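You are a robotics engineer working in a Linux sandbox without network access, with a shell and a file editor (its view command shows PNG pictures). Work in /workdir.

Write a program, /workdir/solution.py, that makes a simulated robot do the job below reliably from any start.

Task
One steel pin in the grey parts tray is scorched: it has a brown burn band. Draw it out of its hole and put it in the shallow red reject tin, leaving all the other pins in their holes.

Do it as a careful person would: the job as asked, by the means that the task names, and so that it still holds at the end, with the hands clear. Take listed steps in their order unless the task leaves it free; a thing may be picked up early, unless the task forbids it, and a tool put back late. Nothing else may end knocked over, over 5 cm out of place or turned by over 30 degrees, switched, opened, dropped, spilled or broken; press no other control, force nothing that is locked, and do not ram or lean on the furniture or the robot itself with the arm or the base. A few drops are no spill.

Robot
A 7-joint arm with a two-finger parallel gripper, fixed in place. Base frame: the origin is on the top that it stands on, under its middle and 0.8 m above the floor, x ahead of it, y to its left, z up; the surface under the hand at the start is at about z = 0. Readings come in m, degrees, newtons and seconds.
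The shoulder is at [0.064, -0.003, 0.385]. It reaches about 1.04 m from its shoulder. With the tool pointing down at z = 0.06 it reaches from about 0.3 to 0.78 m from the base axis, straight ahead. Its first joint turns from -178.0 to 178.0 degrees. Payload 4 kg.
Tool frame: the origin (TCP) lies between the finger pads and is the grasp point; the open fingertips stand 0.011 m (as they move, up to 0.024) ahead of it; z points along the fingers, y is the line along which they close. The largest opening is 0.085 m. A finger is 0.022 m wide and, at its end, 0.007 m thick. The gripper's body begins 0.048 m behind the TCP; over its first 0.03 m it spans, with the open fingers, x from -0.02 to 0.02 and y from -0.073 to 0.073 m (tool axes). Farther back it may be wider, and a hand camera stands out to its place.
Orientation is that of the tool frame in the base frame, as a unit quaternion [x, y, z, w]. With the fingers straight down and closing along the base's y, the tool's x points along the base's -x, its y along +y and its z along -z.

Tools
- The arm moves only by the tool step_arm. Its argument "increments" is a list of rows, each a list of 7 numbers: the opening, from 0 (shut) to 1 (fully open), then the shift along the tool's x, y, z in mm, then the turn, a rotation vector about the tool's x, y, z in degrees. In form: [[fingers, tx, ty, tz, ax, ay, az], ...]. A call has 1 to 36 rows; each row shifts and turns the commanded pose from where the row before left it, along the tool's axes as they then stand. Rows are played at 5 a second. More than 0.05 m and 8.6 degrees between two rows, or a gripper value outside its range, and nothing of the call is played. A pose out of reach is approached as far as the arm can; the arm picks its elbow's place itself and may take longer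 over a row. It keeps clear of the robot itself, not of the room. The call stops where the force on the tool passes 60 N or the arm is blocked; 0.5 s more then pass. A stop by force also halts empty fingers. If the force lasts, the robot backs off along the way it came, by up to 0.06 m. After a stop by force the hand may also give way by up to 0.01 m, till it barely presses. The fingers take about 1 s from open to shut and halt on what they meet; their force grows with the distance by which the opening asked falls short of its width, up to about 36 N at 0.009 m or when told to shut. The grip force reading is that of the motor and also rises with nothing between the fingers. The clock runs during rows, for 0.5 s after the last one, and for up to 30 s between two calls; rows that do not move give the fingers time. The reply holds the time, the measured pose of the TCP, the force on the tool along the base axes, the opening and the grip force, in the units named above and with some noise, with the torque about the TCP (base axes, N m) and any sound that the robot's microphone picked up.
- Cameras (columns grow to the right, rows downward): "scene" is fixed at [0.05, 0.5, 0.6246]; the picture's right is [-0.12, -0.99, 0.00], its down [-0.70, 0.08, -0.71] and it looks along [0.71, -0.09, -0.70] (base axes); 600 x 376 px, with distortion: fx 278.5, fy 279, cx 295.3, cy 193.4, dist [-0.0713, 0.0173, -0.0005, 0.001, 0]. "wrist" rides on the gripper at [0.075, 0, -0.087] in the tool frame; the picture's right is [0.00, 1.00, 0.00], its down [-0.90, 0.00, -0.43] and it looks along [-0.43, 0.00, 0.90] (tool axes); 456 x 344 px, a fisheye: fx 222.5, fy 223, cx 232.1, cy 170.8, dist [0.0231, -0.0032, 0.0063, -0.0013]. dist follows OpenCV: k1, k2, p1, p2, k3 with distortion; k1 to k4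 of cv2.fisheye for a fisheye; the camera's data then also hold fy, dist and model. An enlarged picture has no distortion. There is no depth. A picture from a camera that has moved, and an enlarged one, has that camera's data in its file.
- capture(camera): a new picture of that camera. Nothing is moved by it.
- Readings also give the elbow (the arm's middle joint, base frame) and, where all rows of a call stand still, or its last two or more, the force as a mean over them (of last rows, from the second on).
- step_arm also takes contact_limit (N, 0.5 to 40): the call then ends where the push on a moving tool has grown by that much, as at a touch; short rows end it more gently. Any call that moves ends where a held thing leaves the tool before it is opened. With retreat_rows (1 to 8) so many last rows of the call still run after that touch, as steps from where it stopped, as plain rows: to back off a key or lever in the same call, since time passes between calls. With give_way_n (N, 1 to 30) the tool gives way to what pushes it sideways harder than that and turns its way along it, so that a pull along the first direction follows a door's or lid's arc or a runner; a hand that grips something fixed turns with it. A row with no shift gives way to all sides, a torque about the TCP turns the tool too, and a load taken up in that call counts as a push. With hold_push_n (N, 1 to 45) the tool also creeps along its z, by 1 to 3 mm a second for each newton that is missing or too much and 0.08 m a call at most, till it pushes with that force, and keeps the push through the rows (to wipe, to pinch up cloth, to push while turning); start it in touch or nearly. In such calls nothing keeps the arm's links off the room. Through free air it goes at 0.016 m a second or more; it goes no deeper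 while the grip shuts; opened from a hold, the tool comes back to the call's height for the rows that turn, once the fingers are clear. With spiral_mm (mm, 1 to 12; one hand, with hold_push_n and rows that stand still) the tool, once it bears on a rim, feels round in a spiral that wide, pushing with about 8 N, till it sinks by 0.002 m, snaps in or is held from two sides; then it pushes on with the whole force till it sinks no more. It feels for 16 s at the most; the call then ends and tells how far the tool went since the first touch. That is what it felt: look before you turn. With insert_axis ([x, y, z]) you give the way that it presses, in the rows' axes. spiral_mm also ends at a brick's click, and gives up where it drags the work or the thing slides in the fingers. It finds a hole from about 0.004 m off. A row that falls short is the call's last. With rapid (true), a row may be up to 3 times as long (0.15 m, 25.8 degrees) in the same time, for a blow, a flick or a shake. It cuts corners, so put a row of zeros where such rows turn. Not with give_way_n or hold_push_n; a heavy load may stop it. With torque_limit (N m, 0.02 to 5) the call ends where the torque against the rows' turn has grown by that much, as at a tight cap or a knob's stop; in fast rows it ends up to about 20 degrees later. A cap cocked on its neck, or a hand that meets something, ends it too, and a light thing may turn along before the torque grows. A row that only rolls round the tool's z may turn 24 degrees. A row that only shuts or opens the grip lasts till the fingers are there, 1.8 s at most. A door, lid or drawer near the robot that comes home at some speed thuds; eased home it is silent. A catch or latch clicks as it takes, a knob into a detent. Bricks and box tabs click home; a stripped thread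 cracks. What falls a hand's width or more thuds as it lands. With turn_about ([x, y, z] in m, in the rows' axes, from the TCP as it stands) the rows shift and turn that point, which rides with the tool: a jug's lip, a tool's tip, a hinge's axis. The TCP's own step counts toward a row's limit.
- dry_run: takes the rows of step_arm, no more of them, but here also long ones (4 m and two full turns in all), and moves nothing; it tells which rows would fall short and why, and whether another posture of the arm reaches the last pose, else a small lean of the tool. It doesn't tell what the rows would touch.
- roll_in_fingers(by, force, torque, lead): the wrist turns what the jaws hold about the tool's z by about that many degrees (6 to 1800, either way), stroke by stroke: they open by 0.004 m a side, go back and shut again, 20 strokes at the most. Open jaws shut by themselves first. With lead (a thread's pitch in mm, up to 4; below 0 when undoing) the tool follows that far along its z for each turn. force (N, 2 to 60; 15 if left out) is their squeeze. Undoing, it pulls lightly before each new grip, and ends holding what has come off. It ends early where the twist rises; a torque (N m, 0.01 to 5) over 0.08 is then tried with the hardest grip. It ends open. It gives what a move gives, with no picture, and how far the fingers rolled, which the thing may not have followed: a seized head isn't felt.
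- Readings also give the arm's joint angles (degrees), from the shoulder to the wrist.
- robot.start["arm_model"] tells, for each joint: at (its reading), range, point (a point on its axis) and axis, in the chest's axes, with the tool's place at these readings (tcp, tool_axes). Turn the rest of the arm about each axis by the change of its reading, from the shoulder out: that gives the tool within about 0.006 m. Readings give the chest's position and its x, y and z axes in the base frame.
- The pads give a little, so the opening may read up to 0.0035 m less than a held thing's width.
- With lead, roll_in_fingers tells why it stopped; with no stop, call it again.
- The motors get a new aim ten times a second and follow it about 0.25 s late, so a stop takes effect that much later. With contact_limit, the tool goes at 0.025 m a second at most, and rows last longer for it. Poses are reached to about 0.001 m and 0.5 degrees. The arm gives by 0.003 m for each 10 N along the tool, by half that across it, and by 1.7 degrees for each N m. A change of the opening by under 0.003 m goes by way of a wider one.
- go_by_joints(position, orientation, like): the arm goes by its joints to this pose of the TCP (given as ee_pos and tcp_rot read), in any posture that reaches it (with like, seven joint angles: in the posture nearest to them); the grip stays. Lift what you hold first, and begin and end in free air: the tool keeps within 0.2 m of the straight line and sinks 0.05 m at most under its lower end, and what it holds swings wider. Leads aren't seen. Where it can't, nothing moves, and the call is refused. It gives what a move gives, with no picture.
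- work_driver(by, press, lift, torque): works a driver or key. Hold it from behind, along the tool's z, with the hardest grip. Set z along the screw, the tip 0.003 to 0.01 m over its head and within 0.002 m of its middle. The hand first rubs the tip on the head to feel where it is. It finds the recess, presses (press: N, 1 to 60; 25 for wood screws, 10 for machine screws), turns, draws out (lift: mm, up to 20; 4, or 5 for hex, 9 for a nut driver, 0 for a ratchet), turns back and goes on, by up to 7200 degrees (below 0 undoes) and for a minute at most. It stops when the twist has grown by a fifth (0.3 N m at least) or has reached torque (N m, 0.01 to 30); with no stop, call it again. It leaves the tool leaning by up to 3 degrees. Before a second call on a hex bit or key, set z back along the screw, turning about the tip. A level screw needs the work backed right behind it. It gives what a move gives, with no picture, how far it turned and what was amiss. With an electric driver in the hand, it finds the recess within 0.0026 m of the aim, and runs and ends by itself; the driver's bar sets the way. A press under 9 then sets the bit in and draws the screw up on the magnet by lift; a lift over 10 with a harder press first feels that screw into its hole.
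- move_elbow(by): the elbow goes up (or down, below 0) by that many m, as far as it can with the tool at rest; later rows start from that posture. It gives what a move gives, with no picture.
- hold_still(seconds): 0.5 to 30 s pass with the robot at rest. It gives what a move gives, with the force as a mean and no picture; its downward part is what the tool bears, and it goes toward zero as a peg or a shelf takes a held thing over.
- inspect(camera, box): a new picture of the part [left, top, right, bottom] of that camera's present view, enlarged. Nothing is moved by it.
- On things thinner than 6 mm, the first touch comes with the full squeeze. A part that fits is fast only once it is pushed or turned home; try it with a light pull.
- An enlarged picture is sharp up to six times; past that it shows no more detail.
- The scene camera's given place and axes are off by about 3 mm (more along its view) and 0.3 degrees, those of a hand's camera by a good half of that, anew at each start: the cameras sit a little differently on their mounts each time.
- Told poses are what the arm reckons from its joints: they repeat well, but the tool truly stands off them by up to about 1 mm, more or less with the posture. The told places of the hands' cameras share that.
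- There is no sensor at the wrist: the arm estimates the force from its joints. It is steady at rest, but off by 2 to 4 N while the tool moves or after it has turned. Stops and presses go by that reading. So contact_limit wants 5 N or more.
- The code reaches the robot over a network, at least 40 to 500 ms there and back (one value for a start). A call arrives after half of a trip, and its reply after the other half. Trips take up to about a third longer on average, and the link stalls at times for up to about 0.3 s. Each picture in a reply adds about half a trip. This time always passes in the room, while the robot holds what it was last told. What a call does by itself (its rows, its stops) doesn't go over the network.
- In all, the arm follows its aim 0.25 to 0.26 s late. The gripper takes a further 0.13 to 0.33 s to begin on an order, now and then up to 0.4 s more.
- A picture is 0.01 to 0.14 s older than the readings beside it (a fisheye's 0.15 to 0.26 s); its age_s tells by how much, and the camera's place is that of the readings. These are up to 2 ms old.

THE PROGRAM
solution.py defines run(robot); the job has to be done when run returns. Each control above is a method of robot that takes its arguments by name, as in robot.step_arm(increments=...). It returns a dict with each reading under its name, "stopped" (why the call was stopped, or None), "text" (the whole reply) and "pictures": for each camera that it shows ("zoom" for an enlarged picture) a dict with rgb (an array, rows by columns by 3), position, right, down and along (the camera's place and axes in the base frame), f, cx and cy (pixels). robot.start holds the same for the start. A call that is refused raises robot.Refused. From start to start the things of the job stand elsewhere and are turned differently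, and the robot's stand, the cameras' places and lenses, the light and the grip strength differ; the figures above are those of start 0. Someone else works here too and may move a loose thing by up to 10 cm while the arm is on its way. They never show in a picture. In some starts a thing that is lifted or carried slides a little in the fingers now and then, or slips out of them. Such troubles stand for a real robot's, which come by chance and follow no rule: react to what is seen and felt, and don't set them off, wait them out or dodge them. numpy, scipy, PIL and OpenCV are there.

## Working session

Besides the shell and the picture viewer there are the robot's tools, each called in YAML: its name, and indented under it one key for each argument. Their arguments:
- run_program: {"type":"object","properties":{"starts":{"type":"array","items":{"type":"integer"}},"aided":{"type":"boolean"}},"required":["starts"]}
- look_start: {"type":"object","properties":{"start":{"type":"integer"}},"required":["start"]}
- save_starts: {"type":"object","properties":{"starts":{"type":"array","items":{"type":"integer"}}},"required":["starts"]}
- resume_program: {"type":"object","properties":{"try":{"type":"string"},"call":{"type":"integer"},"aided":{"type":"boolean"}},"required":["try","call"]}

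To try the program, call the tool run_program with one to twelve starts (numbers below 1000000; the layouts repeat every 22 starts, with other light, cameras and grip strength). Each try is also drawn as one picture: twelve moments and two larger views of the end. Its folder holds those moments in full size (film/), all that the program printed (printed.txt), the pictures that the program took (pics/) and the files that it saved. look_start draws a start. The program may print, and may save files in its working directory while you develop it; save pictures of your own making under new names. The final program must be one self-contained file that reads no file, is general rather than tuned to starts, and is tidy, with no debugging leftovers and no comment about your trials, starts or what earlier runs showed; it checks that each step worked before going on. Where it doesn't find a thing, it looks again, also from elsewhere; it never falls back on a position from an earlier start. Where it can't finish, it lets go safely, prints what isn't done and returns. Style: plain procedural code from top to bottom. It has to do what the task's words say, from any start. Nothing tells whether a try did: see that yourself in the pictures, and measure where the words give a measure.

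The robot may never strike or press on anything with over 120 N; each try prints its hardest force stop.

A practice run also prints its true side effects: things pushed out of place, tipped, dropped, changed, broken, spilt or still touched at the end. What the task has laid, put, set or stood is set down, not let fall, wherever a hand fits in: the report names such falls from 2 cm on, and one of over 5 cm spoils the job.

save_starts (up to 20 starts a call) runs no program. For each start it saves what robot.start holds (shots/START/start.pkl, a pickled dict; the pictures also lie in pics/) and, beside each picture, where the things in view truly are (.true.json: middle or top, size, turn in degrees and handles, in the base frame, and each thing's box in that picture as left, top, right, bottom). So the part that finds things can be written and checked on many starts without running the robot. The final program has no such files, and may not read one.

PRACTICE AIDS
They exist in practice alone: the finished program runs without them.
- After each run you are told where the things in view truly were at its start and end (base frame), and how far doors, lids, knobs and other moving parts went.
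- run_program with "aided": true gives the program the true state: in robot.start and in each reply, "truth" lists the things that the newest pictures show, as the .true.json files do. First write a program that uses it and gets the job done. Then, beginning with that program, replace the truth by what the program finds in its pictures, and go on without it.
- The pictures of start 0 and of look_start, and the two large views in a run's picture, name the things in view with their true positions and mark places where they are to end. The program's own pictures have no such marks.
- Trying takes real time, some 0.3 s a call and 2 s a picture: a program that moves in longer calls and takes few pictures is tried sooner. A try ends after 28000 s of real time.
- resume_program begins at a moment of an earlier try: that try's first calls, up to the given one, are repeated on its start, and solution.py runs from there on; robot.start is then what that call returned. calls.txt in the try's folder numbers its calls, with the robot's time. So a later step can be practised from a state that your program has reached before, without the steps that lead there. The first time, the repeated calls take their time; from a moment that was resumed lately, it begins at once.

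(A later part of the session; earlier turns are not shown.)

run_program:
  starts: [2000,2001,2002,2003,2004,2005,2006,2007,2008,2009,2010]

```text
start 2000: the program ran to its end; ended at 99 s after 43 calls; force stops 0; side effects: none; picture: runs/032_start2000/film.png
truly, at the start (base frame, m): scorched pin middle [0.614, -0.551, 0.056], turned -33.0 degrees; reject tin middle [0.529, -0.21, 0.018], turned 103.0 degrees; broken pin stub middle [0.531, -0.171, 0.01], turned 94.0 degrees; broken pin stub middle [0.519, -0.198, 0.01], turned 109.0 degrees; broken pin stub middle [0.54, -0.226, 0.01], turned 83.0 degrees; broken pin stub middle [0.528, -0.25, 0.01], turned 117.0 degrees; pin rack middle [0.315, -0.28, 0.013], turned -90.0 degrees
truly, at the end (base frame, m): scorched pin middle [0.529, -0.221, 0.022], turned 30.0 degrees; reject tin middle [0.529, -0.21, 0.018], turned 103.0 degrees; broken pin stub middle [0.54, -0.226, 0.01], turned 83.0 degrees; broken pin stub middle [0.528, -0.25, 0.01], turned 117.0 degrees; broken pin stub middle [0.519, -0.196, 0.01], turned 109.0 degrees; broken pin stub middle [0.531, -0.171, 0.01], turned 94.0 degrees; steel pin middle [0.646, -0.55, 0.056], turned -43.0 degrees; steel pin middle [0.678, -0.55, 0.056], turned -53.0 degrees; pin rack middle [0.315, -0.28, 0.013], turned -90.0 degrees; steel pin middle [0.614, -0.571, 0.056], turned 4.0 degrees; steel pin middle [0.646, -0.571, 0.056], turned -6.0 degrees; steel pin middle [0.678, -0.57, 0.056], turned -16.0 degrees; steel pin middle [0.615, -0.592, 0.056], turned 41.0 degrees; steel pin middle [0.646, -0.591, 0.056], turned 31.0 degrees; steel pin middle [0.678, -0.59, 0.056], turned 21.0 degrees; steel pin middle [0.615, -0.612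, 0.056], turned 78.0 degrees
Done: the scorched pin lies in the reject tin.

start 2001: the program ran to its end; ended at 108 s after 45 calls; force stops 0; side effects: none; picture: runs/032_start2001/film.png
truly, at the start (base frame, m): scorched pin middle [0.501, 0.614, 0.056], turned 57.0 degrees; reject tin middle [0.176, 0.588, 0.018], turned -133.0 degrees; pin rack middle [0.23, 0.315, 0.013], turned 0.0 degrees; steel pin middle [0.521, 0.614, 0.056], turned 94.0 degrees; steel pin middle [0.541, 0.615, 0.056], turned 131.0 degrees; steel pin middle [0.562, 0.615, 0.056], turned 168.0 degrees; parts tray middle [0.618, 0.553, 0.02], turned 1.0 degrees; steel pin middle [0.5, 0.646, 0.056], turned 47.0 degrees; steel pin middle [0.521, 0.646, 0.056], turned 84.0 degrees; steel pin middle [0.582, 0.615, 0.056], turned -155.0 degrees; steel pin middle [0.541, 0.647, 0.056], turned 121.0 degrees; steel pin middle [0.602, 0.616, 0.056], turned -118.0 degrees; steel pin middle [0.561, 0.647, 0.056], turned 158.0 degrees; steel pin middle [0.5, 0.678, 0.056], turned 37.0 degrees; steel pin middle [0.623, 0.616, 0.056], turned -81.0 degrees; steel pin middle [0.581, 0.647, 0.056], turned -165.0 degrees
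truly, at the end (base frame, m): scorched pin middle [0.184, 0.588, 0.01], turned 59.0 degrees; reject tin middle [0.176, 0.588, 0.018], turned -133.0 degrees; broken pin stub middle [0.21, 0.609, 0.01], turned -119.0 degrees; broken pin stub middle [0.185, 0.608, 0.01], turned -153.0 degrees; broken pin stub middle [0.171, 0.573, 0.01], turned -127.0 degrees; broken pin stub middle [0.142, 0.568, 0.01], turned -142.0 degrees; steel pin middle [0.5, 0.646, 0.056], turned 47.0 degrees; steel pin middle [0.5, 0.678, 0.056], turned 37.0 degrees; steel pin middle [0.521, 0.614, 0.056], turned 94.0 degrees; steel pin middle [0.541, 0.615, 0.056], turned 131.0 degrees; pin rack middle [0.23, 0.315, 0.013], turned 0.0 degrees; loader power cable middle [-0.01, 0.996, 0.271]; parts tray middle [0.618, 0.553, 0.02], turned 1.0 degrees
Done: the scorched pin lies in the reject tin.

start 2002: the program ran to its end; ended at 139 s after 67 calls; force stops 0; side effects: none; picture: runs/032_start2002/film.png
truly, at the start (base frame, m): scorched pin middle [0.501, 0.614, 0.056], turned 57.0 degrees; reject tin middle [0.314, 0.505, 0.018], turned 26.0 degrees; pin rack middle [0.23, 0.315, 0.013], turned 0.0 degrees
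truly, at the end (base frame, m): scorched pin middle [0.304, 0.51, 0.01], turned 68.0 degrees; reject tin middle [0.314, 0.505, 0.018], turned 26.0 degrees; broken pin stub middle [0.301, 0.49, 0.01], turned 6.0 degrees; broken pin stub middle [0.353, 0.512, 0.01], turned 17.0 degrees; broken pin stub middle [0.324, 0.518, 0.01], turned 33.0 degrees; broken pin stub middle [0.275, 0.497, 0.01], turned 40.0 degrees; pin rack middle [0.23, 0.315, 0.013], turned 0.0 degrees; steel pin middle [0.521, 0.614, 0.056], turned 94.0 degrees; steel pin middle [0.5, 0.646, 0.056], turned 47.0 degrees; steel pin middle [0.541, 0.615, 0.056], turned 131.0 degrees; steel pin middle [0.521, 0.646, 0.056], turned 84.0 degrees; steel pin middle [0.562, 0.615, 0.056], turned 168.0 degrees; steel pin middle [0.5, 0.678, 0.056], turned 37.0 degrees; steel pin middle [0.541, 0.647, 0.056], turned 121.0 degrees; steel pin middle [0.582, 0.615, 0.056], turned -155.0 degrees; steel pin middle [0.52, 0.678, 0.056], turned 74.0 degrees
Done: the scorched pin lies in the reject tin.

start 2003: the program ran to its end; ended at 96 s after 42 calls; force stops 0; side effects: none; picture: runs/032_start2003/film.png
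truly, at the start (base frame, m): scorched pin middle [0.614, -0.551, 0.056], turned -33.0 degrees; reject tin middle [0.607, -0.304, 0.018], turned -67.0 degrees; broken pin stub middle [0.601, -0.265, 0.01], turned -53.0 degrees; broken pin stub middle [0.593, -0.29, 0.01], turned -87.0 degrees; broken pin stub middle [0.619, -0.315, 0.01], turned -61.0 degrees; broken pin stub middle [0.612, -0.343, 0.01], turned -76.0 degrees; pin rack middle [0.315, -0.28, 0.013], turned -90.0 degrees; steel pin middle [0.646, -0.55, 0.056], turned -43.0 degrees; steel pin middle [0.614, -0.571, 0.056], turned 4.0 degrees; steel pin middle [0.678, -0.55, 0.056], turned -53.0 degrees; steel pin middle [0.646, -0.571, 0.056], turned -6.0 degrees
truly, at the end (base frame, m): scorched pin middle [0.605, -0.302, 0.01], turned 135.0 degrees; reject tin middle [0.607, -0.304, 0.018], turned -67.0 degrees; broken pin stub middle [0.618, -0.318, 0.01], turned -60.0 degrees; broken pin stub middle [0.612, -0.343, 0.01], turned -76.0 degrees; broken pin stub middle [0.592, -0.288, 0.01], turned -86.0 degrees; broken pin stub middle [0.601, -0.265, 0.01], turned -53.0 degrees; steel pin middle [0.678, -0.55, 0.056], turned -53.0 degrees; steel pin middle [0.646, -0.55, 0.056], turned -43.0 degrees; steel pin middle [0.678, -0.57, 0.056], turned -16.0 degrees; steel pin middle [0.646, -0.571, 0.056], turned -6.0 degrees; steel pin middle [0.614, -0.571, 0.056], turned 4.0 degrees; steel pin middle [0.678, -0.59, 0.056], turned 21.0 degrees; steel pin middle [0.646, -0.591, 0.056], turned 31.0 degrees; steel pin middle [0.615, -0.592, 0.056], turned 41.0 degrees; steel pin middle [0.679, -0.611, 0.056], turned 58.0 degrees; steel pin middle [0.647, -0.611, 0.056], turned 68.0 degrees
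Done: the scorched pin lies in the reject tin.

start 2004: the program ran to its end; ended at 96 s after 44 calls; force stops 0; side effects: none; picture: runs/032_start2004/film.png
truly, at the start (base frame, m): scorched pin middle [0.501, 0.614, 0.056], turned 57.0 degrees; reject tin middle [0.314, 0.515, 0.018], turned 98.0 degrees; pin rack middle [0.23, 0.315, 0.013], turned 0.0 degrees; broken pin stub middle [0.309, 0.475, 0.01], turned 112.0 degrees; broken pin stub middle [0.305, 0.528, 0.01], turned 104.0 degrees; broken pin stub middle [0.324, 0.498, 0.01], turned 78.0 degrees; broken pin stub middle [0.32, 0.554, 0.01], turned 89.0 degrees
truly, at the end (base frame, m): scorched pin middle [0.314, 0.532, 0.01], turned 71.0 degrees; reject tin middle [0.314, 0.515, 0.018], turned 98.0 degrees; broken pin stub middle [0.32, 0.554, 0.01], turned 89.0 degrees; broken pin stub middle [0.309, 0.515, 0.01], turned -76.0 degrees; broken pin stub middle [0.324, 0.498, 0.01], turned 78.0 degrees; steel pin middle [0.5, 0.646, 0.056], turned 47.0 degrees; broken pin stub middle [0.309, 0.475, 0.01], turned 112.0 degrees; steel pin middle [0.5, 0.678, 0.056], turned 37.0 degrees; steel pin middle [0.521, 0.614, 0.056], turned 94.0 degrees; steel pin middle [0.521, 0.646, 0.056], turned 84.0 degrees; steel pin middle [0.52, 0.678, 0.056], turned 74.0 degrees; steel pin middle [0.541, 0.615, 0.056], turned 131.0 degrees; steel pin middle [0.541, 0.647, 0.056], turned 121.0 degrees; steel pin middle [0.54, 0.678, 0.056], turned 111.0 degrees; steel pin middle [0.562, 0.615, 0.056], turned 168.0 degrees; steel pin middle [0.561, 0.647, 0.056], turned 158.0 degrees
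Done: the scorched pin lies in the reject tin.

start 2005: the program ran to its end; ended at 144 s after 66 calls; force stops 0; side effects: none; picture: runs/032_start2005/film.png
truly, at the start (base frame, m): scorched pin middle [0.614, -0.551, 0.056], turned -33.0 degrees; reject tin middle [0.58, -0.296, 0.018], turned 88.0 degrees; broken pin stub middle [0.574, -0.282, 0.01], turned 94.0 degrees; broken pin stub middle [0.592, -0.259, 0.01], turned 79.0 degrees; broken pin stub middle [0.569, -0.334, 0.01], turned 102.0 degrees; broken pin stub middle [0.587, -0.315, 0.01], turned 68.0 degrees; pin rack middle [0.315, -0.28, 0.013], turned -90.0 degrees
truly, at the end (base frame, m): scorched pin middle [0.586, -0.293, 0.01], turned -60.0 degrees; reject tin middle [0.58, -0.296, 0.018], turned 88.0 degrees; broken pin stub middle [0.569, -0.334, 0.01], turned 102.0 degrees; broken pin stub middle [0.574, -0.282, 0.01], turned 94.0 degrees; broken pin stub middle [0.587, -0.315, 0.01], turned 68.0 degrees; broken pin stub middle [0.592, -0.259, 0.01], turned 79.0 degrees; pin rack middle [0.315, -0.28, 0.013], turned -90.0 degrees; steel pin middle [0.646, -0.55, 0.056], turned -43.0 degrees; steel pin middle [0.614, -0.571, 0.056], turned 4.0 degrees; steel pin middle [0.678, -0.55, 0.056], turned -53.0 degrees; steel pin middle [0.646, -0.571, 0.056], turned -6.0 degrees; steel pin middle [0.615, -0.592, 0.056], turned 41.0 degrees; steel pin middle [0.678, -0.57, 0.056], turned -16.0 degrees; steel pin middle [0.646, -0.591, 0.056], turned 31.0 degrees; steel pin middle [0.615, -0.612, 0.056], turned 78.0 degrees; steel pin middle [0.678, -0.59, 0.056], turned 21.0 degrees
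Done: the scorched pin lies in the reject tin.

start 2006: the program ran to its end; ended at 89 s after 44 calls; force stops 0; side effects: none; picture: runs/032_start2006/film.png
truly, at the start (base frame, m): scorched pin middle [0.451, 0.614, 0.056], turned 57.0 degrees; reject tin middle [0.185, 0.595, 0.018], turned -17.0 degrees; broken pin stub middle [0.218, 0.573, 0.01], turned -26.0 degrees; broken pin stub middle [0.165, 0.593, 0.01], turned -37.0 degrees; broken pin stub middle [0.201, 0.597, 0.01], turned -11.0 degrees; broken pin stub middle [0.151, 0.616, 0.01], turned -3.0 degrees; pin rack middle [0.18, 0.315, 0.013], turned 0.0 degrees; steel pin middle [0.45, 0.646, 0.056], turned 47.0 degrees; steel pin middle [0.471, 0.614, 0.056], turned 94.0 degrees; steel pin middle [0.471, 0.646, 0.056], turned 84.0 degrees; steel pin middle [0.491, 0.615, 0.056], turned 131.0 degrees; steel pin middle [0.491, 0.647, 0.056], turned 121.0 degrees
truly, at the end (base frame, m): scorched pin middle [0.179, 0.585, 0.015], turned 96.0 degrees; reject tin middle [0.185, 0.595, 0.018], turned -17.0 degrees; broken pin stub middle [0.2, 0.597, 0.01], turned -11.0 degrees; broken pin stub middle [0.151, 0.616, 0.01], turned -3.0 degrees; broken pin stub middle [0.166, 0.598, 0.01], turned -40.0 degrees; broken pin stub middle [0.218, 0.573, 0.01], turned -26.0 degrees; steel pin middle [0.45, 0.678, 0.056], turned 37.0 degrees; steel pin middle [0.45, 0.646, 0.056], turned 47.0 degrees; steel pin middle [0.47, 0.678, 0.056], turned 74.0 degrees; steel pin middle [0.471, 0.646, 0.056], turned 84.0 degrees; steel pin middle [0.471, 0.614, 0.056], turned 94.0 degrees; steel pin middle [0.49, 0.678, 0.056], turned 111.0 degrees; steel pin middle [0.491, 0.647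, 0.056], turned 121.0 degrees; steel pin middle [0.491, 0.615, 0.056], turned 131.0 degrees; steel pin middle [0.511, 0.647, 0.056], turned 158.0 degrees; steel pin middle [0.512, 0.615, 0.056], turned 168.0 degrees
Done: the scorched pin lies in the reject tin.

start 2007: the program ran to its end; ended at 92 s after 41 calls; force stops 0; side effects: none; picture: runs/032_start2007/film.png
truly, at the start (base frame, m): scorched pin middle [0.614, -0.551, 0.056], turned -33.0 degrees; reject tin middle [0.477, -0.208, 0.018], turned 66.0 degrees; broken pin stub middle [0.502, -0.178, 0.01], turned 57.0 degrees; broken pin stub middle [0.477, -0.192, 0.01], turned 72.0 degrees; cell lamp switch middle [0.128, 0.155, 0.27], turned to 35.0 degrees (shut -35.0, open 35.0); broken pin stub middle [0.477, -0.228, 0.01], turned 46.0 degrees; broken pin stub middle [0.452, -0.239, 0.01], turned 80.0 degrees; emergency stop button middle [0.114, 0.197, 0.19], slid to 0.0 (shut 0.0, open 0.008); collet switch middle [0.128, 0.155, 0.455], turned to -35.0 degrees (shut -35.0, open 35.0)
truly, at the end (base frame, m): scorched pin middle [0.463, -0.221, 0.01], turned 15.0 degrees; reject tin middle [0.477, -0.208, 0.018], turned 66.0 degrees; broken pin stub middle [0.483, -0.226, 0.01], turned 47.0 degrees; broken pin stub middle [0.502, -0.178, 0.01], turned 57.0 degrees; broken pin stub middle [0.477, -0.192, 0.01], turned 72.0 degrees; broken pin stub middle [0.447, -0.255, 0.01], turned -104.0 degrees; pin rack middle [0.315, -0.28, 0.013], turned -90.0 degrees; steel pin middle [0.646, -0.55, 0.056], turned -43.0 degrees; steel pin middle [0.678, -0.55, 0.056], turned -53.0 degrees; steel pin middle [0.614, -0.571, 0.056], turned 4.0 degrees; steel pin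 middle [0.646, -0.571, 0.056], turned -6.0 degrees; steel pin middle [0.678, -0.57, 0.056], turned -16.0 degrees; steel pin middle [0.615, -0.592, 0.056], turned 41.0 degrees; steel pin middle [0.646, -0.591, 0.056], turned 31.0 degrees; steel pin middle [0.678, -0.59, 0.056], turned 21.0 degrees; steel pin middle [0.615, -0.612, 0.056], turned 78.0 degrees
truly, parts that move: cell lamp switch turns from -35 (shut) to 35 (open) degrees: 35 at the start, 35 to 35 on the way, 35 at the end; emergency stop button slides from 0 (shut) to 8 (open) mm: 0 at the start, 0 to 0 on the way, 0 at the end; collet switch turns from -35 (shut) to 35 (open) degrees: -35 at the start, -35 to -35 on the way, -35 at the end
Done: the scorched pin lies in the reject tin.

start 2008: the program ran to its end; ended at 98 s after 42 calls; force stops 0; side effects: none; picture: runs/032_start2008/film.png
truly, at the start (base frame, m): scorched pin middle [0.501, 0.614, 0.056], turned 57.0 degrees; reject tin middle [0.189, 0.601, 0.018], turned -10.0 degrees; broken pin stub middle [0.17, 0.597, 0.01], turned -30.0 degrees; broken pin stub middle [0.153, 0.617, 0.01], turned 4.0 degrees; broken pin stub middle [0.204, 0.605, 0.01], turned -4.0 degrees; broken pin stub middle [0.224, 0.584, 0.01], turned -19.0 degrees; pin rack middle [0.23, 0.315, 0.013], turned 0.0 degrees
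truly, at the end (base frame, m): scorched pin middle [0.186, 0.617, 0.015], turned -98.0 degrees; reject tin middle [0.189, 0.601, 0.018], turned -10.0 degrees; broken pin stub middle [0.224, 0.584, 0.01], turned -19.0 degrees; broken pin stub middle [0.17, 0.596, 0.01], turned -30.0 degrees; broken pin stub middle [0.208, 0.605, 0.01], turned -4.0 degrees; broken pin stub middle [0.137, 0.617, 0.01], turned 180.0 degrees; pin rack middle [0.23, 0.315, 0.013], turned 0.0 degrees; steel pin middle [0.5, 0.646, 0.056], turned 47.0 degrees; steel pin middle [0.521, 0.614, 0.056], turned 94.0 degrees; steel pin middle [0.541, 0.615, 0.056], turned 131.0 degrees; steel pin middle [0.562, 0.615, 0.056], turned 168.0 degrees; steel pin middle [0.582, 0.615, 0.056], turned -155.0 degrees; steel pin middle [0.581, 0.647, 0.056], turned -165.0 degrees; steel pin middle [0.602, 0.616, 0.056], turned -118.0 degrees; parts tray middle [0.618, 0.553, 0.02], turned 1.0 degrees; steel pin middle [0.623, 0.616, 0.056], turned -81.0 degrees
Done: the scorched pin lies in the reject tin.

start 2009: the program ran to its end; ended at 102 s after 43 calls; force stops 0; side effects: none; picture: runs/032_start2009/film.png
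truly, at the start (base frame, m): scorched pin middle [0.451, 0.614, 0.056], turned 57.0 degrees; reject tin middle [0.13, 0.584, 0.018], turned -115.0 degrees
truly, at the end (base frame, m): scorched pin middle [0.12, 0.583, 0.01], turned 110.0 degrees; reject tin middle [0.13, 0.584, 0.018], turned -115.0 degrees; broken pin stub middle [0.155, 0.615, 0.01], turned -101.0 degrees; broken pin stub middle [0.131, 0.604, 0.01], turned -135.0 degrees; broken pin stub middle [0.129, 0.561, 0.01], turned -103.0 degrees; broken pin stub middle [0.104, 0.554, 0.01], turned -124.0 degrees; steel pin middle [0.45, 0.646, 0.056], turned 47.0 degrees; steel pin middle [0.45, 0.678, 0.056], turned 37.0 degrees; steel pin middle [0.471, 0.646, 0.056], turned 84.0 degrees; steel pin middle [0.471, 0.614, 0.056], turned 94.0 degrees; steel pin middle [0.47, 0.678, 0.056], turned 74.0 degrees; steel pin middle [0.491, 0.647, 0.056], turned 121.0 degrees; steel pin middle [0.491, 0.615, 0.056], turned 131.0 degrees; steel pin middle [0.49, 0.678, 0.056], turned 111.0 degrees; steel pin middle [0.511, 0.647, 0.056], turned 158.0 degrees; steel pin middle [0.512, 0.615, 0.056], turned 168.0 degrees
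Done: the scorched pin lies in the reject tin.

start 2010: the program ran to its end; ended at 248 s after 116 calls; force stops 0; side effects: none; picture: runs/032_start2010/film.png
truly, at the start (base frame, m): scorched pin middle [0.451, 0.614, 0.056], turned 57.0 degrees; reject tin middle [0.146, 0.693, 0.018], turned 147.0 degrees; pin rack middle [0.18, 0.315, 0.013], turned 0.0 degrees; steel pin middle [0.471, 0.614, 0.056], turned 94.0 degrees; steel pin middle [0.45, 0.646, 0.056], turned 47.0 degrees; steel pin middle [0.491, 0.615, 0.056], turned 131.0 degrees; steel pin middle [0.471, 0.646, 0.056], turned 84.0 degrees; steel pin middle [0.512, 0.615, 0.056], turned 168.0 degrees; steel pin middle [0.491, 0.647, 0.056], turned 121.0 degrees; steel pin middle [0.45, 0.678, 0.056], turned 37.0 degrees; steel pin middle [0.532, 0.615, 0.056], turned -155.0 degrees; steel pin middle [0.47, 0.678, 0.056], turned 74.0 degrees; steel pin middle [0.511, 0.647, 0.056], turned 158.0 degrees; parts tray middle [0.568, 0.553, 0.02], turned 1.0 degrees; steel pin middle [0.49, 0.678, 0.056], turned 111.0 degrees; steel pin middle [0.552, 0.616, 0.056], turned -118.0 degrees
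truly, at the end (base frame, m): scorched pin middle [0.15, 0.672, 0.01], turned 96.0 degrees; reject tin middle [0.146, 0.693, 0.018], turned 147.0 degrees; broken pin stub middle [0.182, 0.66, 0.01], turned 160.0 degrees; broken pin stub middle [0.124, 0.699, 0.01], turned 153.0 degrees; broken pin stub middle [0.146, 0.719, 0.01], turned 124.0 degrees; broken pin stub middle [0.12, 0.723, 0.01], turned 138.0 degrees; steel pin middle [0.45, 0.646, 0.056], turned 47.0 degrees; pin rack middle [0.18, 0.315, 0.013], turned 0.0 degrees; steel pin middle [0.45, 0.678, 0.056], turned 37.0 degrees; steel pin middle [0.471, 0.614, 0.056], turned 94.0 degrees; steel pin middle [0.471, 0.646, 0.056], turned 84.0 degrees; steel pin middle [0.47, 0.678, 0.056], turned 74.0 degrees; steel pin middle [0.491, 0.615, 0.056], turned 131.0 degrees; steel pin middle [0.491, 0.647, 0.056], turned 121.0 degrees; steel pin middle [0.49, 0.678, 0.056], turned 111.0 degrees; steel pin middle [0.512, 0.615, 0.056], turned 168.0 degrees
Done: the scorched pin lies in the reject tin.
```

```bash
cd /workdir && cat slips.sh; ls runs/032_start2010 runs/032_start2010/pics; cut -c1-260 runs/032_start2010/calls.txt
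```

```text
#!/bin/bash
for d in runs/$1_*; do echo "$(basename $d) slides: $(grep '< see_slide' $d/log.txt | awk '{print $3}' | tr '\n' ' ') picks: $(grep '< pick_pin' $d/log.txt | awk '{print $3}'| tr '\n' ' ') inplace: $(grep '< tin_in_place' $d/log.txt | awk '{print $3}'| tr '\n' ' ') tri: $(grep '< triang' $d/log.txt | sed 's/.*score=0\.\(..\).*/\1/' | tr '\n' ' ') tray: $(grep '< see_tray' $d/log.txt | sed 's/.*score=\(-\?\)0\.\(..\).*/\1\2/' | tr '\n' ' ') press: $(grep -c leant $d/log.txt) reach: $(grep -c 'out of reach' $d/log.txt) $(grep -o -i 'thud' $d/log.txt | tr '\n' ' ')"; done
runs/032_start2010:
calls.txt
film
film.png
pics
printed.txt
solution.py

runs/032_start2010/pics:
000_scene.json
000_scene.png
000_wrist.json
000_wrist.png
001_zoom.json
001_zoom.png
005_wrist.json
005_wrist.png
009_wrist.json
009_wrist.png
013_wrist.json
013_wrist.png
014_zoom.json
014_zoom.png
018_zoom.json
018_zoom.png
023_zoom.json
023_zoom.png
036_wrist.json
036_wrist.png
041_wrist.json
041_wrist.png
045_wrist.json
045_wrist.png
046_zoom.json
046_zoom.png
050_zoom.json
050_zoom.png
055_zoom.json
055_zoom.png
068_wrist.json
068_wrist.png
073_wrist.json
073_wrist.png
077_wrist.json
077_wrist.png
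078_zoom.json
078_zoom.png
081_zoom.json
081_zoom.png
086_zoom.json
086_zoom.png
098_wrist.json
098_wrist.png
103_wrist.json
103_wrist.png
107_wrist.json
107_wrist.png
108_zoom.json
108_zoom.png
111_zoom.json
111_zoom.png
116_zoom.json
116_zoom.png
125_wrist.json
125_wrist.png
134_wrist.json
134_wrist.png
138_wrist.json
138_wrist.png
139_zoom.json
139_zoom.png
141_zoom.json
141_zoom.png
1 0.1 s inspect
2 10.7 s step_arm
3 11.6 s step_arm
4 11.7 s capture
5 19.5 s step_arm
6 20.4 s step_arm
7 20.6 s capture
8 21.6 s step_arm
9 25.5 s step_arm
10 25.7 s capture
11 28.1 s inspect
12 31.2 s step_arm
13 32.1 s step_arm
14 32.2 s inspect
15 42.3 s step_arm
16 43.6 s step_arm
17 46.2 s step_arm
18 46.4 s inspect
19 47.7 s step_arm
20 50.6 s step_arm
21 52.2 s step_arm
22 54.7 s step_arm
23 56.0 s step_arm
24 57.7 s step_arm
25 59.6 s step_arm
26 60.6 s step_arm
27 62.1 s step_arm
28 62.3 s capture
29 68.3 s step_arm
30 72.0 s step_arm
31 72.9 s step_arm
32 73.0 s capture
33 74.1 s step_arm
34 78.0 s step_arm
35 78.2 s capture
36 80.4 s inspect
37 83.3 s step_arm
38 84.1 s step_arm
39 84.3 s inspect
40 93.6 s step_arm
41 95.3 s step_arm
42 98.0 s step_arm
43 98.2 s inspect
44 99.5 s step_arm
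45 102.4 s step_arm
46 104.3 s step_arm
47 106.7 s step_arm
48 108.5 s step_arm
49 110.1 s step_arm
50 111.8 s step_arm
51 112.9 s step_arm
52 114.5 s step_arm
53 114.7 s capture
54 120.7 s step_arm
55 124.4 s step_arm
56 125.3 s step_arm
57 125.4 s capture
58 126.5 s step_arm
59 130.4 s step_arm
60 130.6 s capture
61 133.0 s inspect
62 135.9 s step_arm
63 136.8 s step_arm
64 137.0 s inspect
65 146.6 s step_arm
66 148.0 s step_arm
67 150.7 s step_arm
68 150.9 s inspect
69 152.7 s step_arm
70 155.6 s step_arm
71 157.2 s step_arm
72 159.7 s step_arm
73 161.6 s step_arm
74 163.3 s step_arm
75 164.9 s step_arm
76 166.0 s step_arm
77 168.5 s step_arm
78 168.6 s capture
79 175.1 s step_arm
80 179.0 s step_arm
81 179.9 s step_arm
82 180.1 s capture
83 181.1 s step_arm
84 185.0 s step_arm
85 185.2 s capture
86 187.4 s inspect
87 190.1 s step_arm
88 191.0 s step_arm
89 191.2 s inspect
90 199.9 s step_arm
91 201.3 s step_arm
92 204.0 s step_arm
93 204.2 s inspect
94 205.6 s step_arm
95 208.4 s step_arm
96 210.3 s step_arm
97 212.8 s step_arm
98 215.0 s step_arm
99 219.4 s step_arm
100 220.2 s step_arm
101 220.4 s capture
102 223.3 s step_arm
103 224.2 s step_arm
104 225.9 s step_arm
105 228.1 s step_arm
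106 230.4 s step_arm
107 231.5 s step_arm
108 234.1 s step_arm
109 234.2 s capture
110 235.3 s step_arm
111 238.5 s step_arm
112 238.7 s capture
113 240.9 s inspect
114 243.8 s step_arm
115 243.9 s inspect
116 247.7 s step_arm
```

View /workdir/runs/032_start2010/film.png

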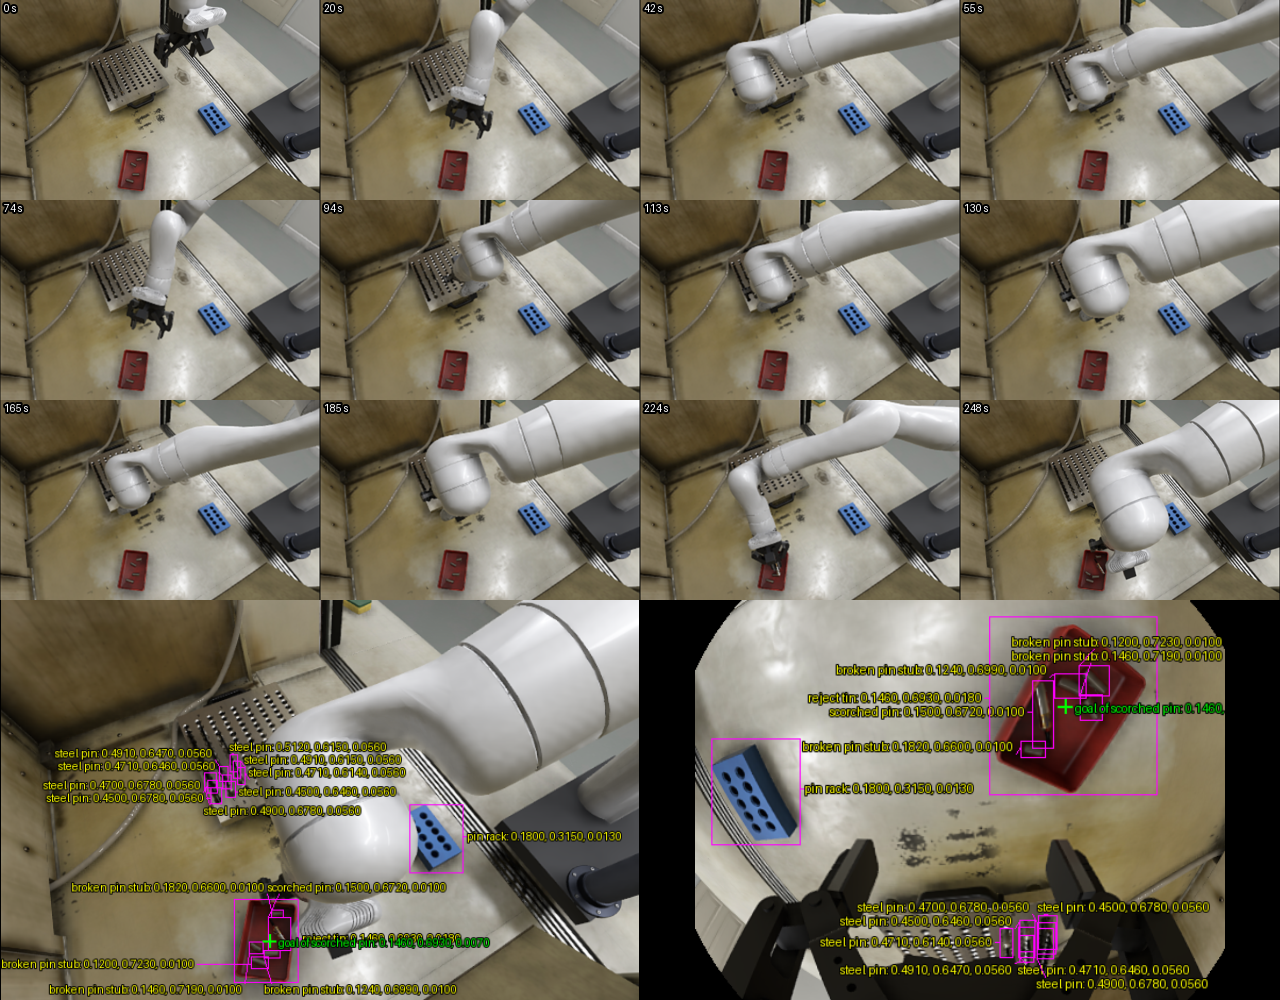

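run_program:
  starts: [2011,2012,2013,2014,2015,2016,2017,2018,2019,2020,2021]

```text
start 2011: the program ran to its end; ended at 134 s after 65 calls; force stops 0; side effects: none; picture: runs/033_start2011/film.png
truly, at the start (base frame, m): scorched pin middle [0.451, 0.614, 0.056], turned 57.0 degrees; reject tin middle [0.146, 0.662, 0.018], turned 72.0 degrees; pin rack middle [0.18, 0.315, 0.013], turned 0.0 degrees
truly, at the end (base frame, m): scorched pin middle [0.151, 0.664, 0.01], turned 101.0 degrees; reject tin middle [0.146, 0.662, 0.018], turned 72.0 degrees; broken pin stub middle [0.124, 0.629, 0.01], turned 86.0 degrees; broken pin stub middle [0.148, 0.642, 0.01], turned 52.0 degrees; broken pin stub middle [0.144, 0.678, 0.01], turned 79.0 degrees; broken pin stub middle [0.168, 0.694, 0.01], turned 63.0 degrees; pin rack middle [0.18, 0.315, 0.013], turned 0.0 degrees; steel pin middle [0.45, 0.646, 0.056], turned 47.0 degrees; steel pin middle [0.45, 0.678, 0.056], turned 37.0 degrees; steel pin middle [0.471, 0.614, 0.056], turned 94.0 degrees; steel pin middle [0.471, 0.646, 0.056], turned 84.0 degrees; steel pin middle [0.47, 0.678, 0.056], turned 74.0 degrees; steel pin middle [0.491, 0.615, 0.056], turned 131.0 degrees; steel pin middle [0.491, 0.647, 0.056], turned 121.0 degrees; steel pin middle [0.49, 0.678, 0.056], turned 111.0 degrees; steel pin middle [0.512, 0.615, 0.056], turned 168.0 degrees
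Done: the scorched pin lies in the reject tin.

start 2012: the program ran to its end; ended at 97 s after 42 calls; force stops 0; side effects: none; picture: runs/033_start2012/film.png
truly, at the start (base frame, m): scorched pin middle [0.501, 0.614, 0.056], turned 57.0 degrees; reject tin middle [0.206, 0.655, 0.018], turned -152.0 degrees; pin rack middle [0.23, 0.315, 0.013], turned 0.0 degrees; broken pin stub middle [0.196, 0.642, 0.01], turned -146.0 degrees
truly, at the end (base frame, m): scorched pin middle [0.203, 0.661, 0.01], turned 60.0 degrees; reject tin middle [0.206, 0.655, 0.018], turned -152.0 degrees; broken pin stub middle [0.192, 0.638, 0.01], turned -144.0 degrees; broken pin stub middle [0.168, 0.647, 0.01], turned -161.0 degrees; broken pin stub middle [0.245, 0.664, 0.01], turned -138.0 degrees; broken pin stub middle [0.222, 0.671, 0.01], turned -163.0 degrees; pin rack middle [0.23, 0.315, 0.013], turned 0.0 degrees; steel pin middle [0.5, 0.646, 0.056], turned 47.0 degrees; steel pin middle [0.5, 0.678, 0.056], turned 37.0 degrees; steel pin middle [0.521, 0.614, 0.056], turned 94.0 degrees; steel pin middle [0.521, 0.646, 0.056], turned 84.0 degrees; steel pin middle [0.52, 0.678, 0.056], turned 74.0 degrees; steel pin middle [0.541, 0.615, 0.056], turned 131.0 degrees; steel pin middle [0.541, 0.647, 0.056], turned 121.0 degrees; steel pin middle [0.54, 0.678, 0.056], turned 111.0 degrees; steel pin middle [0.562, 0.615, 0.056], turned 168.0 degrees
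Done: the scorched pin lies in the reject tin.

start 2013: the program ran to its end; ended at 96 s after 46 calls; force stops 0; side effects: none; picture: runs/033_start2013/film.png
truly, at the start (base frame, m): scorched pin middle [0.501, 0.614, 0.056], turned 57.0 degrees; reject tin middle [0.331, 0.565, 0.018], turned 103.0 degrees; pin rack middle [0.23, 0.315, 0.013], turned 0.0 degrees; broken pin stub middle [0.33, 0.525, 0.01], turned 117.0 degrees; broken pin stub middle [0.321, 0.578, 0.01], turned 108.0 degrees; broken pin stub middle [0.342, 0.549, 0.01], turned 83.0 degrees; broken pin stub middle [0.334, 0.604, 0.01], turned 94.0 degrees
truly, at the end (base frame, m): scorched pin middle [0.332, 0.56, 0.01], turned 81.0 degrees; reject tin middle [0.331, 0.565, 0.018], turned 102.0 degrees; broken pin stub middle [0.33, 0.525, 0.01], turned 116.0 degrees; broken pin stub middle [0.342, 0.545, 0.01], turned 90.0 degrees; broken pin stub middle [0.322, 0.579, 0.01], turned 107.0 degrees; broken pin stub middle [0.334, 0.604, 0.01], turned 93.0 degrees; pin rack middle [0.23, 0.315, 0.013], turned 0.0 degrees; steel pin middle [0.521, 0.614, 0.056], turned 94.0 degrees; steel pin middle [0.5, 0.646, 0.056], turned 47.0 degrees; steel pin middle [0.541, 0.615, 0.056], turned 131.0 degrees; steel pin middle [0.521, 0.646, 0.056], turned 84.0 degrees; steel pin middle [0.5, 0.678, 0.056], turned 37.0 degrees; steel pin middle [0.562, 0.615, 0.056], turned 168.0 degrees; steel pin middle [0.541, 0.647, 0.056], turned 121.0 degrees; steel pin middle [0.52, 0.678, 0.056], turned 74.0 degrees; steel pin middle [0.561, 0.647, 0.056], turned 158.0 degrees
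Done: the scorched pin lies in the reject tin.

start 2014: the program ran to its end; ended at 108 s after 47 calls; force stops 0; side effects: none; picture: runs/033_start2014/film.png
truly, at the start (base frame, m): scorched pin middle [0.614, -0.551, 0.056], turned -33.0 degrees; reject tin middle [0.592, -0.323, 0.018], turned 29.0 degrees; broken pin stub middle [0.553, -0.333, 0.01], turned 43.0 degrees; broken pin stub middle [0.58, -0.339, 0.01], turned 9.0 degrees; pin rack middle [0.315, -0.28, 0.013], turned -90.0 degrees; broken pin stub middle [0.601, -0.31, 0.01], turned 35.0 degrees; broken pin stub middle [0.63, -0.315, 0.01], turned 20.0 degrees; steel pin middle [0.614, -0.571, 0.056], turned 4.0 degrees; steel pin middle [0.646, -0.55, 0.056], turned -43.0 degrees; steel pin middle [0.646, -0.571, 0.056], turned -6.0 degrees
truly, at the end (base frame, m): scorched pin middle [0.575, -0.319, 0.01], turned -22.0 degrees; reject tin middle [0.592, -0.323, 0.018], turned 29.0 degrees; broken pin stub middle [0.63, -0.315, 0.01], turned 20.0 degrees; broken pin stub middle [0.604, -0.312, 0.01], turned 34.0 degrees; broken pin stub middle [0.584, -0.34, 0.01], turned 4.0 degrees; broken pin stub middle [0.553, -0.333, 0.01], turned 43.0 degrees; steel pin middle [0.646, -0.55, 0.056], turned -43.0 degrees; steel pin middle [0.678, -0.55, 0.056], turned -53.0 degrees; steel pin middle [0.646, -0.571, 0.056], turned -6.0 degrees; steel pin middle [0.678, -0.57, 0.056], turned -16.0 degrees; steel pin middle [0.614, -0.571, 0.056], turned 4.0 degrees; steel pin middle [0.646, -0.591, 0.056], turned 31.0 degrees; steel pin middle [0.678, -0.59, 0.056], turned 21.0 degrees; steel pin middle [0.615, -0.592, 0.056], turned 41.0 degrees; steel pin middle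 [0.647, -0.611, 0.056], turned 68.0 degrees; steel pin middle [0.679, -0.611, 0.056], turned 58.0 degrees
Done: the scorched pin lies in the reject tin.

start 2015: the program ran to its end; ended at 99 s after 43 calls; force stops 0; side effects: none; picture: runs/033_start2015/film.png
truly, at the start (base frame, m): scorched pin middle [0.451, 0.614, 0.056], turned 57.0 degrees; reject tin middle [0.13, 0.64, 0.018], turned -41.0 degrees; parts tray middle [0.568, 0.553, 0.02], turned 1.0 degrees; pin rack middle [0.18, 0.315, 0.013], turned 0.0 degrees; steel pin middle [0.471, 0.614, 0.056], turned 94.0 degrees; steel pin middle [0.491, 0.615, 0.056], turned 131.0 degrees; steel pin middle [0.512, 0.615, 0.056], turned 168.0 degrees
truly, at the end (base frame, m): scorched pin middle [0.131, 0.619, 0.014], turned 81.0 degrees; reject tin middle [0.13, 0.64, 0.018], turned -41.0 degrees; broken pin stub middle [0.145, 0.636, 0.01], turned -35.0 degrees; broken pin stub middle [0.107, 0.673, 0.01], turned -27.0 degrees; broken pin stub middle [0.111, 0.646, 0.01], turned -61.0 degrees; broken pin stub middle [0.151, 0.607, 0.01], turned -50.0 degrees; steel pin middle [0.45, 0.678, 0.056], turned 37.0 degrees; steel pin middle [0.45, 0.646, 0.056], turned 47.0 degrees; steel pin middle [0.47, 0.678, 0.056], turned 74.0 degrees; steel pin middle [0.471, 0.646, 0.056], turned 84.0 degrees; steel pin middle [0.471, 0.614, 0.056], turned 94.0 degrees; steel pin middle [0.49, 0.678, 0.056], turned 111.0 degrees; steel pin middle [0.491, 0.647, 0.056], turned 121.0 degrees; steel pin middle [0.491, 0.615, 0.056], turned 131.0 degrees; steel pin middle [0.511, 0.679, 0.056], turned 148.0 degrees; steel pin middle [0.511, 0.647, 0.056], turned 158.0 degrees
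Done: the scorched pin lies in the reject tin.

start 2016: the program ran to its end; ended at 99 s after 42 calls; force stops 0; side effects: none; picture: runs/033_start2016/film.png
truly, at the start (base frame, m): scorched pin middle [0.501, 0.614, 0.056], turned 57.0 degrees; reject tin middle [0.245, 0.5, 0.018], turned -142.0 degrees; pin rack middle [0.23, 0.315, 0.013], turned 0.0 degrees; broken pin stub middle [0.238, 0.486, 0.01], turned -136.0 degrees; broken pin stub middle [0.209, 0.485, 0.01], turned -151.0 degrees; broken pin stub middle [0.281, 0.516, 0.01], turned -128.0 degrees; broken pin stub middle [0.255, 0.517, 0.01], turned -162.0 degrees
truly, at the end (base frame, m): scorched pin middle [0.236, 0.504, 0.01], turned 81.0 degrees; reject tin middle [0.245, 0.5, 0.018], turned -142.0 degrees; broken pin stub middle [0.281, 0.516, 0.01], turned -128.0 degrees; broken pin stub middle [0.231, 0.477, 0.01], turned -129.0 degrees; broken pin stub middle [0.255, 0.517, 0.01], turned -162.0 degrees; broken pin stub middle [0.209, 0.485, 0.01], turned -151.0 degrees; pin rack middle [0.23, 0.315, 0.013], turned 0.0 degrees; steel pin middle [0.521, 0.614, 0.056], turned 94.0 degrees; steel pin middle [0.5, 0.646, 0.056], turned 47.0 degrees; steel pin middle [0.541, 0.615, 0.056], turned 131.0 degrees; steel pin middle [0.521, 0.646, 0.056], turned 84.0 degrees; steel pin middle [0.5, 0.678, 0.056], turned 37.0 degrees; steel pin middle [0.562, 0.615, 0.056], turned 168.0 degrees; steel pin middle [0.541, 0.647, 0.056], turned 121.0 degrees; steel pin middle [0.52, 0.678, 0.056], turned 74.0 degrees; steel pin middle [0.582, 0.615, 0.056], turned -155.0 degrees
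Done: the scorched pin lies in the reject tin.

start 2017: the program ran to its end; ended at 94 s after 43 calls; force stops 0; side effects: none; picture: runs/033_start2017/film.png
truly, at the start (base frame, m): scorched pin middle [0.614, -0.551, 0.056], turned -33.0 degrees; reject tin middle [0.679, -0.313, 0.018], turned -146.0 degrees; pin rack middle [0.315, -0.28, 0.013], turned -90.0 degrees
truly, at the end (base frame, m): scorched pin middle [0.689, -0.324, 0.015], turned 161.0 degrees; reject tin middle [0.679, -0.313, 0.018], turned -146.0 degrees; broken pin stub middle [0.642, -0.325, 0.01], turned -155.0 degrees; broken pin stub middle [0.668, -0.329, 0.01], turned -140.0 degrees; broken pin stub middle [0.702, -0.293, 0.01], turned 14.0 degrees; broken pin stub middle [0.719, -0.297, 0.01], turned -132.0 degrees; steel pin middle [0.646, -0.55, 0.056], turned -43.0 degrees; steel pin middle [0.678, -0.55, 0.056], turned -53.0 degrees; steel pin middle [0.614, -0.571, 0.056], turned 4.0 degrees; steel pin middle [0.646, -0.571, 0.056], turned -6.0 degrees; steel pin middle [0.678, -0.57, 0.056], turned -16.0 degrees; steel pin middle [0.615, -0.592, 0.056], turned 41.0 degrees; steel pin middle [0.646, -0.591, 0.056], turned 31.0 degrees; steel pin middle [0.678, -0.59, 0.056], turned 21.0 degrees; steel pin middle [0.615, -0.612, 0.056], turned 78.0 degrees; steel pin middle [0.647, -0.611, 0.056], turned 68.0 degrees
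Done: the scorched pin lies in the reject tin.

start 2018: the program ran to its end; ended at 90 s after 42 calls; force stops 0; side effects: none; picture: runs/033_start2018/film.png
truly, at the start (base frame, m): scorched pin middle [0.501, 0.614, 0.056], turned 57.0 degrees; reject tin middle [0.195, 0.692, 0.018], turned 90.0 degrees; pin rack middle [0.23, 0.315, 0.013], turned 0.0 degrees
truly, at the end (base frame, m): scorched pin middle [0.185, 0.673, 0.01], turned 39.0 degrees; reject tin middle [0.195, 0.692, 0.018], turned 90.0 degrees; broken pin stub middle [0.185, 0.651, 0.01], turned 103.0 degrees; broken pin stub middle [0.205, 0.675, 0.01], turned 66.0 degrees; broken pin stub middle [0.189, 0.707, 0.01], turned 96.0 degrees; broken pin stub middle [0.206, 0.73, 0.01], turned 81.0 degrees; pin rack middle [0.23, 0.315, 0.013], turned 0.0 degrees; steel pin middle [0.5, 0.646, 0.056], turned 47.0 degrees; steel pin middle [0.5, 0.678, 0.056], turned 37.0 degrees; steel pin middle [0.521, 0.614, 0.056], turned 94.0 degrees; steel pin middle [0.521, 0.646, 0.056], turned 84.0 degrees; steel pin middle [0.52, 0.678, 0.056], turned 74.0 degrees; steel pin middle [0.541, 0.615, 0.056], turned 131.0 degrees; steel pin middle [0.541, 0.647, 0.056], turned 121.0 degrees; steel pin middle [0.54, 0.678, 0.056], turned 111.0 degrees; steel pin middle [0.562, 0.615, 0.056], turned 168.0 degrees
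Done: the scorched pin lies in the reject tin.

start 2019: the program ran to its end; ended at 92 s after 42 calls; force stops 0; side effects: none; picture: runs/033_start2019/film.png
truly, at the start (base frame, m): scorched pin middle [0.501, 0.614, 0.056], turned 57.0 degrees; reject tin middle [0.148, 0.605, 0.018], turned -69.0 degrees; pin rack middle [0.23, 0.315, 0.013], turned 0.0 degrees; steel pin middle [0.521, 0.614, 0.056], turned 94.0 degrees; steel pin middle [0.541, 0.615, 0.056], turned 131.0 degrees; steel pin middle [0.5, 0.646, 0.056], turned 47.0 degrees; steel pin middle [0.562, 0.615, 0.056], turned 168.0 degrees; steel pin middle [0.521, 0.646, 0.056], turned 84.0 degrees; steel pin middle [0.541, 0.647, 0.056], turned 121.0 degrees; parts tray middle [0.618, 0.553, 0.02], turned 1.0 degrees; steel pin middle [0.5, 0.678, 0.056], turned 37.0 degrees; steel pin middle [0.561, 0.647, 0.056], turned 158.0 degrees; steel pin middle [0.52, 0.678, 0.056], turned 74.0 degrees; broken pin stub middle [0.151, 0.566, 0.01], turned -78.0 degrees; steel pin middle [0.581, 0.647, 0.056], turned -165.0 degrees; steel pin middle [0.54, 0.678, 0.056], turned 111.0 degrees
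truly, at the end (base frame, m): scorched pin middle [0.143, 0.615, 0.01], turned -84.0 degrees; reject tin middle [0.148, 0.605, 0.018], turned -69.0 degrees; broken pin stub middle [0.144, 0.645, 0.01], turned -55.0 degrees; broken pin stub middle [0.134, 0.629, 0.01], turned -85.0 degrees; broken pin stub middle [0.159, 0.594, 0.01], turned -63.0 degrees; broken pin stub middle [0.151, 0.566, 0.01], turned -78.0 degrees; steel pin middle [0.5, 0.678, 0.056], turned 37.0 degrees; steel pin middle [0.5, 0.646, 0.056], turned 47.0 degrees; steel pin middle [0.521, 0.614, 0.056], turned 94.0 degrees; pin rack middle [0.23, 0.315, 0.013], turned 0.0 degrees; loader power cable middle [-0.01, 0.996, 0.271]; sensor lead middle [0.035, 1.014, 0.371]
Done: the scorched pin lies in the reject tin.

start 2020: the program ran to its end; ended at 108 s after 45 calls; force stops 0; side effects: none; picture: runs/033_start2020/film.png
truly, at the start (base frame, m): scorched pin middle [0.501, 0.614, 0.056], turned 57.0 degrees; reject tin middle [0.325, 0.617, 0.018], turned -90.0 degrees; reset button middle [-0.205, 0.133, 0.375], slid to -0.0 (shut 0.0, open 0.004); cell lamp switch middle [-0.205, 0.128, 0.27], turned to 35.0 degrees (shut -35.0, open 35.0); collet switch middle [-0.205, 0.128, 0.455], turned to -35.0 degrees (shut -35.0, open 35.0); stop button middle [-0.277, 0.133, 0.375], slid to -0.0 (shut 0.0, open 0.004); coolant switch middle [-0.277, 0.128, 0.455], turned to -35.0 degrees (shut -35.0, open 35.0); emergency stop button middle [-0.247, 0.114, 0.19], slid to 0.0 (shut 0.0, open 0.008)
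truly, at the end (base frame, m): scorched pin middle [0.319, 0.61, 0.019], turned 21.0 degrees; reject tin middle [0.325, 0.617, 0.018], turned -90.0 degrees; broken pin stub middle [0.314, 0.579, 0.01], turned -99.0 degrees; broken pin stub middle [0.332, 0.603, 0.01], turned -84.0 degrees; broken pin stub middle [0.317, 0.635, 0.01], turned -110.0 degrees; broken pin stub middle [0.335, 0.656, 0.01], turned -76.0 degrees; steel pin middle [0.5, 0.646, 0.056], turned 47.0 degrees; steel pin middle [0.521, 0.614, 0.056], turned 94.0 degrees; steel pin middle [0.521, 0.646, 0.056], turned 84.0 degrees; steel pin middle [0.5, 0.678, 0.056], turned 37.0 degrees; steel pin middle [0.541, 0.615, 0.056], turned 131.0 degrees; steel pin middle [0.52, 0.678, 0.056], turned 74.0 degrees; steel pin middle [0.541, 0.647, 0.056], turned 121.0 degrees; steel pin middle [0.562, 0.615, 0.056], turned 168.0 degrees; pin rack middle [0.23, 0.315, 0.013], turned 0.0 degrees; steel pin middle [0.54, 0.678, 0.056], turned 111.0 degrees
truly, parts that move: reset button slides from 0 (shut) to 4 (open) mm: -0 at the start, -0 to -0 on the way, -0 at the end; cell lamp switch turns from -35 (shut) to 35 (open) degrees: 35 at the start, 35 to 35 on the way, 35 at the end; collet switch turns from -35 (shut) to 35 (open) degrees: -35 at the start, -35 to -35 on the way, -35 at the end; stop button slides from 0 (shut) to 4 (open) mm: -0 at the start, -0 to -0 on the way, -0 at the end; coolant switch turns from -35 (shut) to 35 (open) degrees: -35 at the start, -35 to -35 on the way, -35 at the end; emergency stop button slides from 0 (shut) to 8 (open) mm: 0 at the start, 0 to 0 on the way, 0 at the end
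Done: the scorched pin lies in the reject tin.

start 2021: the program ran to its end; ended at 101 s after 49 calls; force stops 0; side effects: none; picture: runs/033_start2021/film.png
truly, at the start (base frame, m): scorched pin middle [0.614, -0.551, 0.056], turned -33.0 degrees; reject tin middle [0.614, -0.315, 0.018], turned -146.0 degrees; pin rack middle [0.315, -0.28, 0.013], turned -90.0 degrees
truly, at the end (base frame, m): scorched pin middle [0.598, -0.3, 0.01], turned -28.0 degrees; reject tin middle [0.614, -0.315, 0.018], turned -146.0 degrees; broken pin stub middle [0.651, -0.302, 0.01], turned -132.0 degrees; broken pin stub middle [0.625, -0.299, 0.01], turned -166.0 degrees; broken pin stub middle [0.606, -0.329, 0.01], turned -140.0 degrees; broken pin stub middle [0.566, -0.332, 0.01], turned 23.0 degrees; steel pin middle [0.678, -0.55, 0.056], turned -53.0 degrees; steel pin middle [0.646, -0.55, 0.056], turned -43.0 degrees; steel pin middle [0.678, -0.57, 0.056], turned -16.0 degrees; steel pin middle [0.646, -0.571, 0.056], turned -6.0 degrees; steel pin middle [0.614, -0.571, 0.056], turned 4.0 degrees; steel pin middle [0.678, -0.59, 0.056], turned 21.0 degrees; steel pin middle [0.646, -0.591, 0.056], turned 31.0 degrees; steel pin middle [0.615, -0.592, 0.056], turned 41.0 degrees; steel pin middle [0.679, -0.611, 0.056], turned 58.0 degrees; steel pin middle [0.647, -0.611, 0.056], turned 68.0 degrees
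Done: the scorched pin lies in the reject tin.
```

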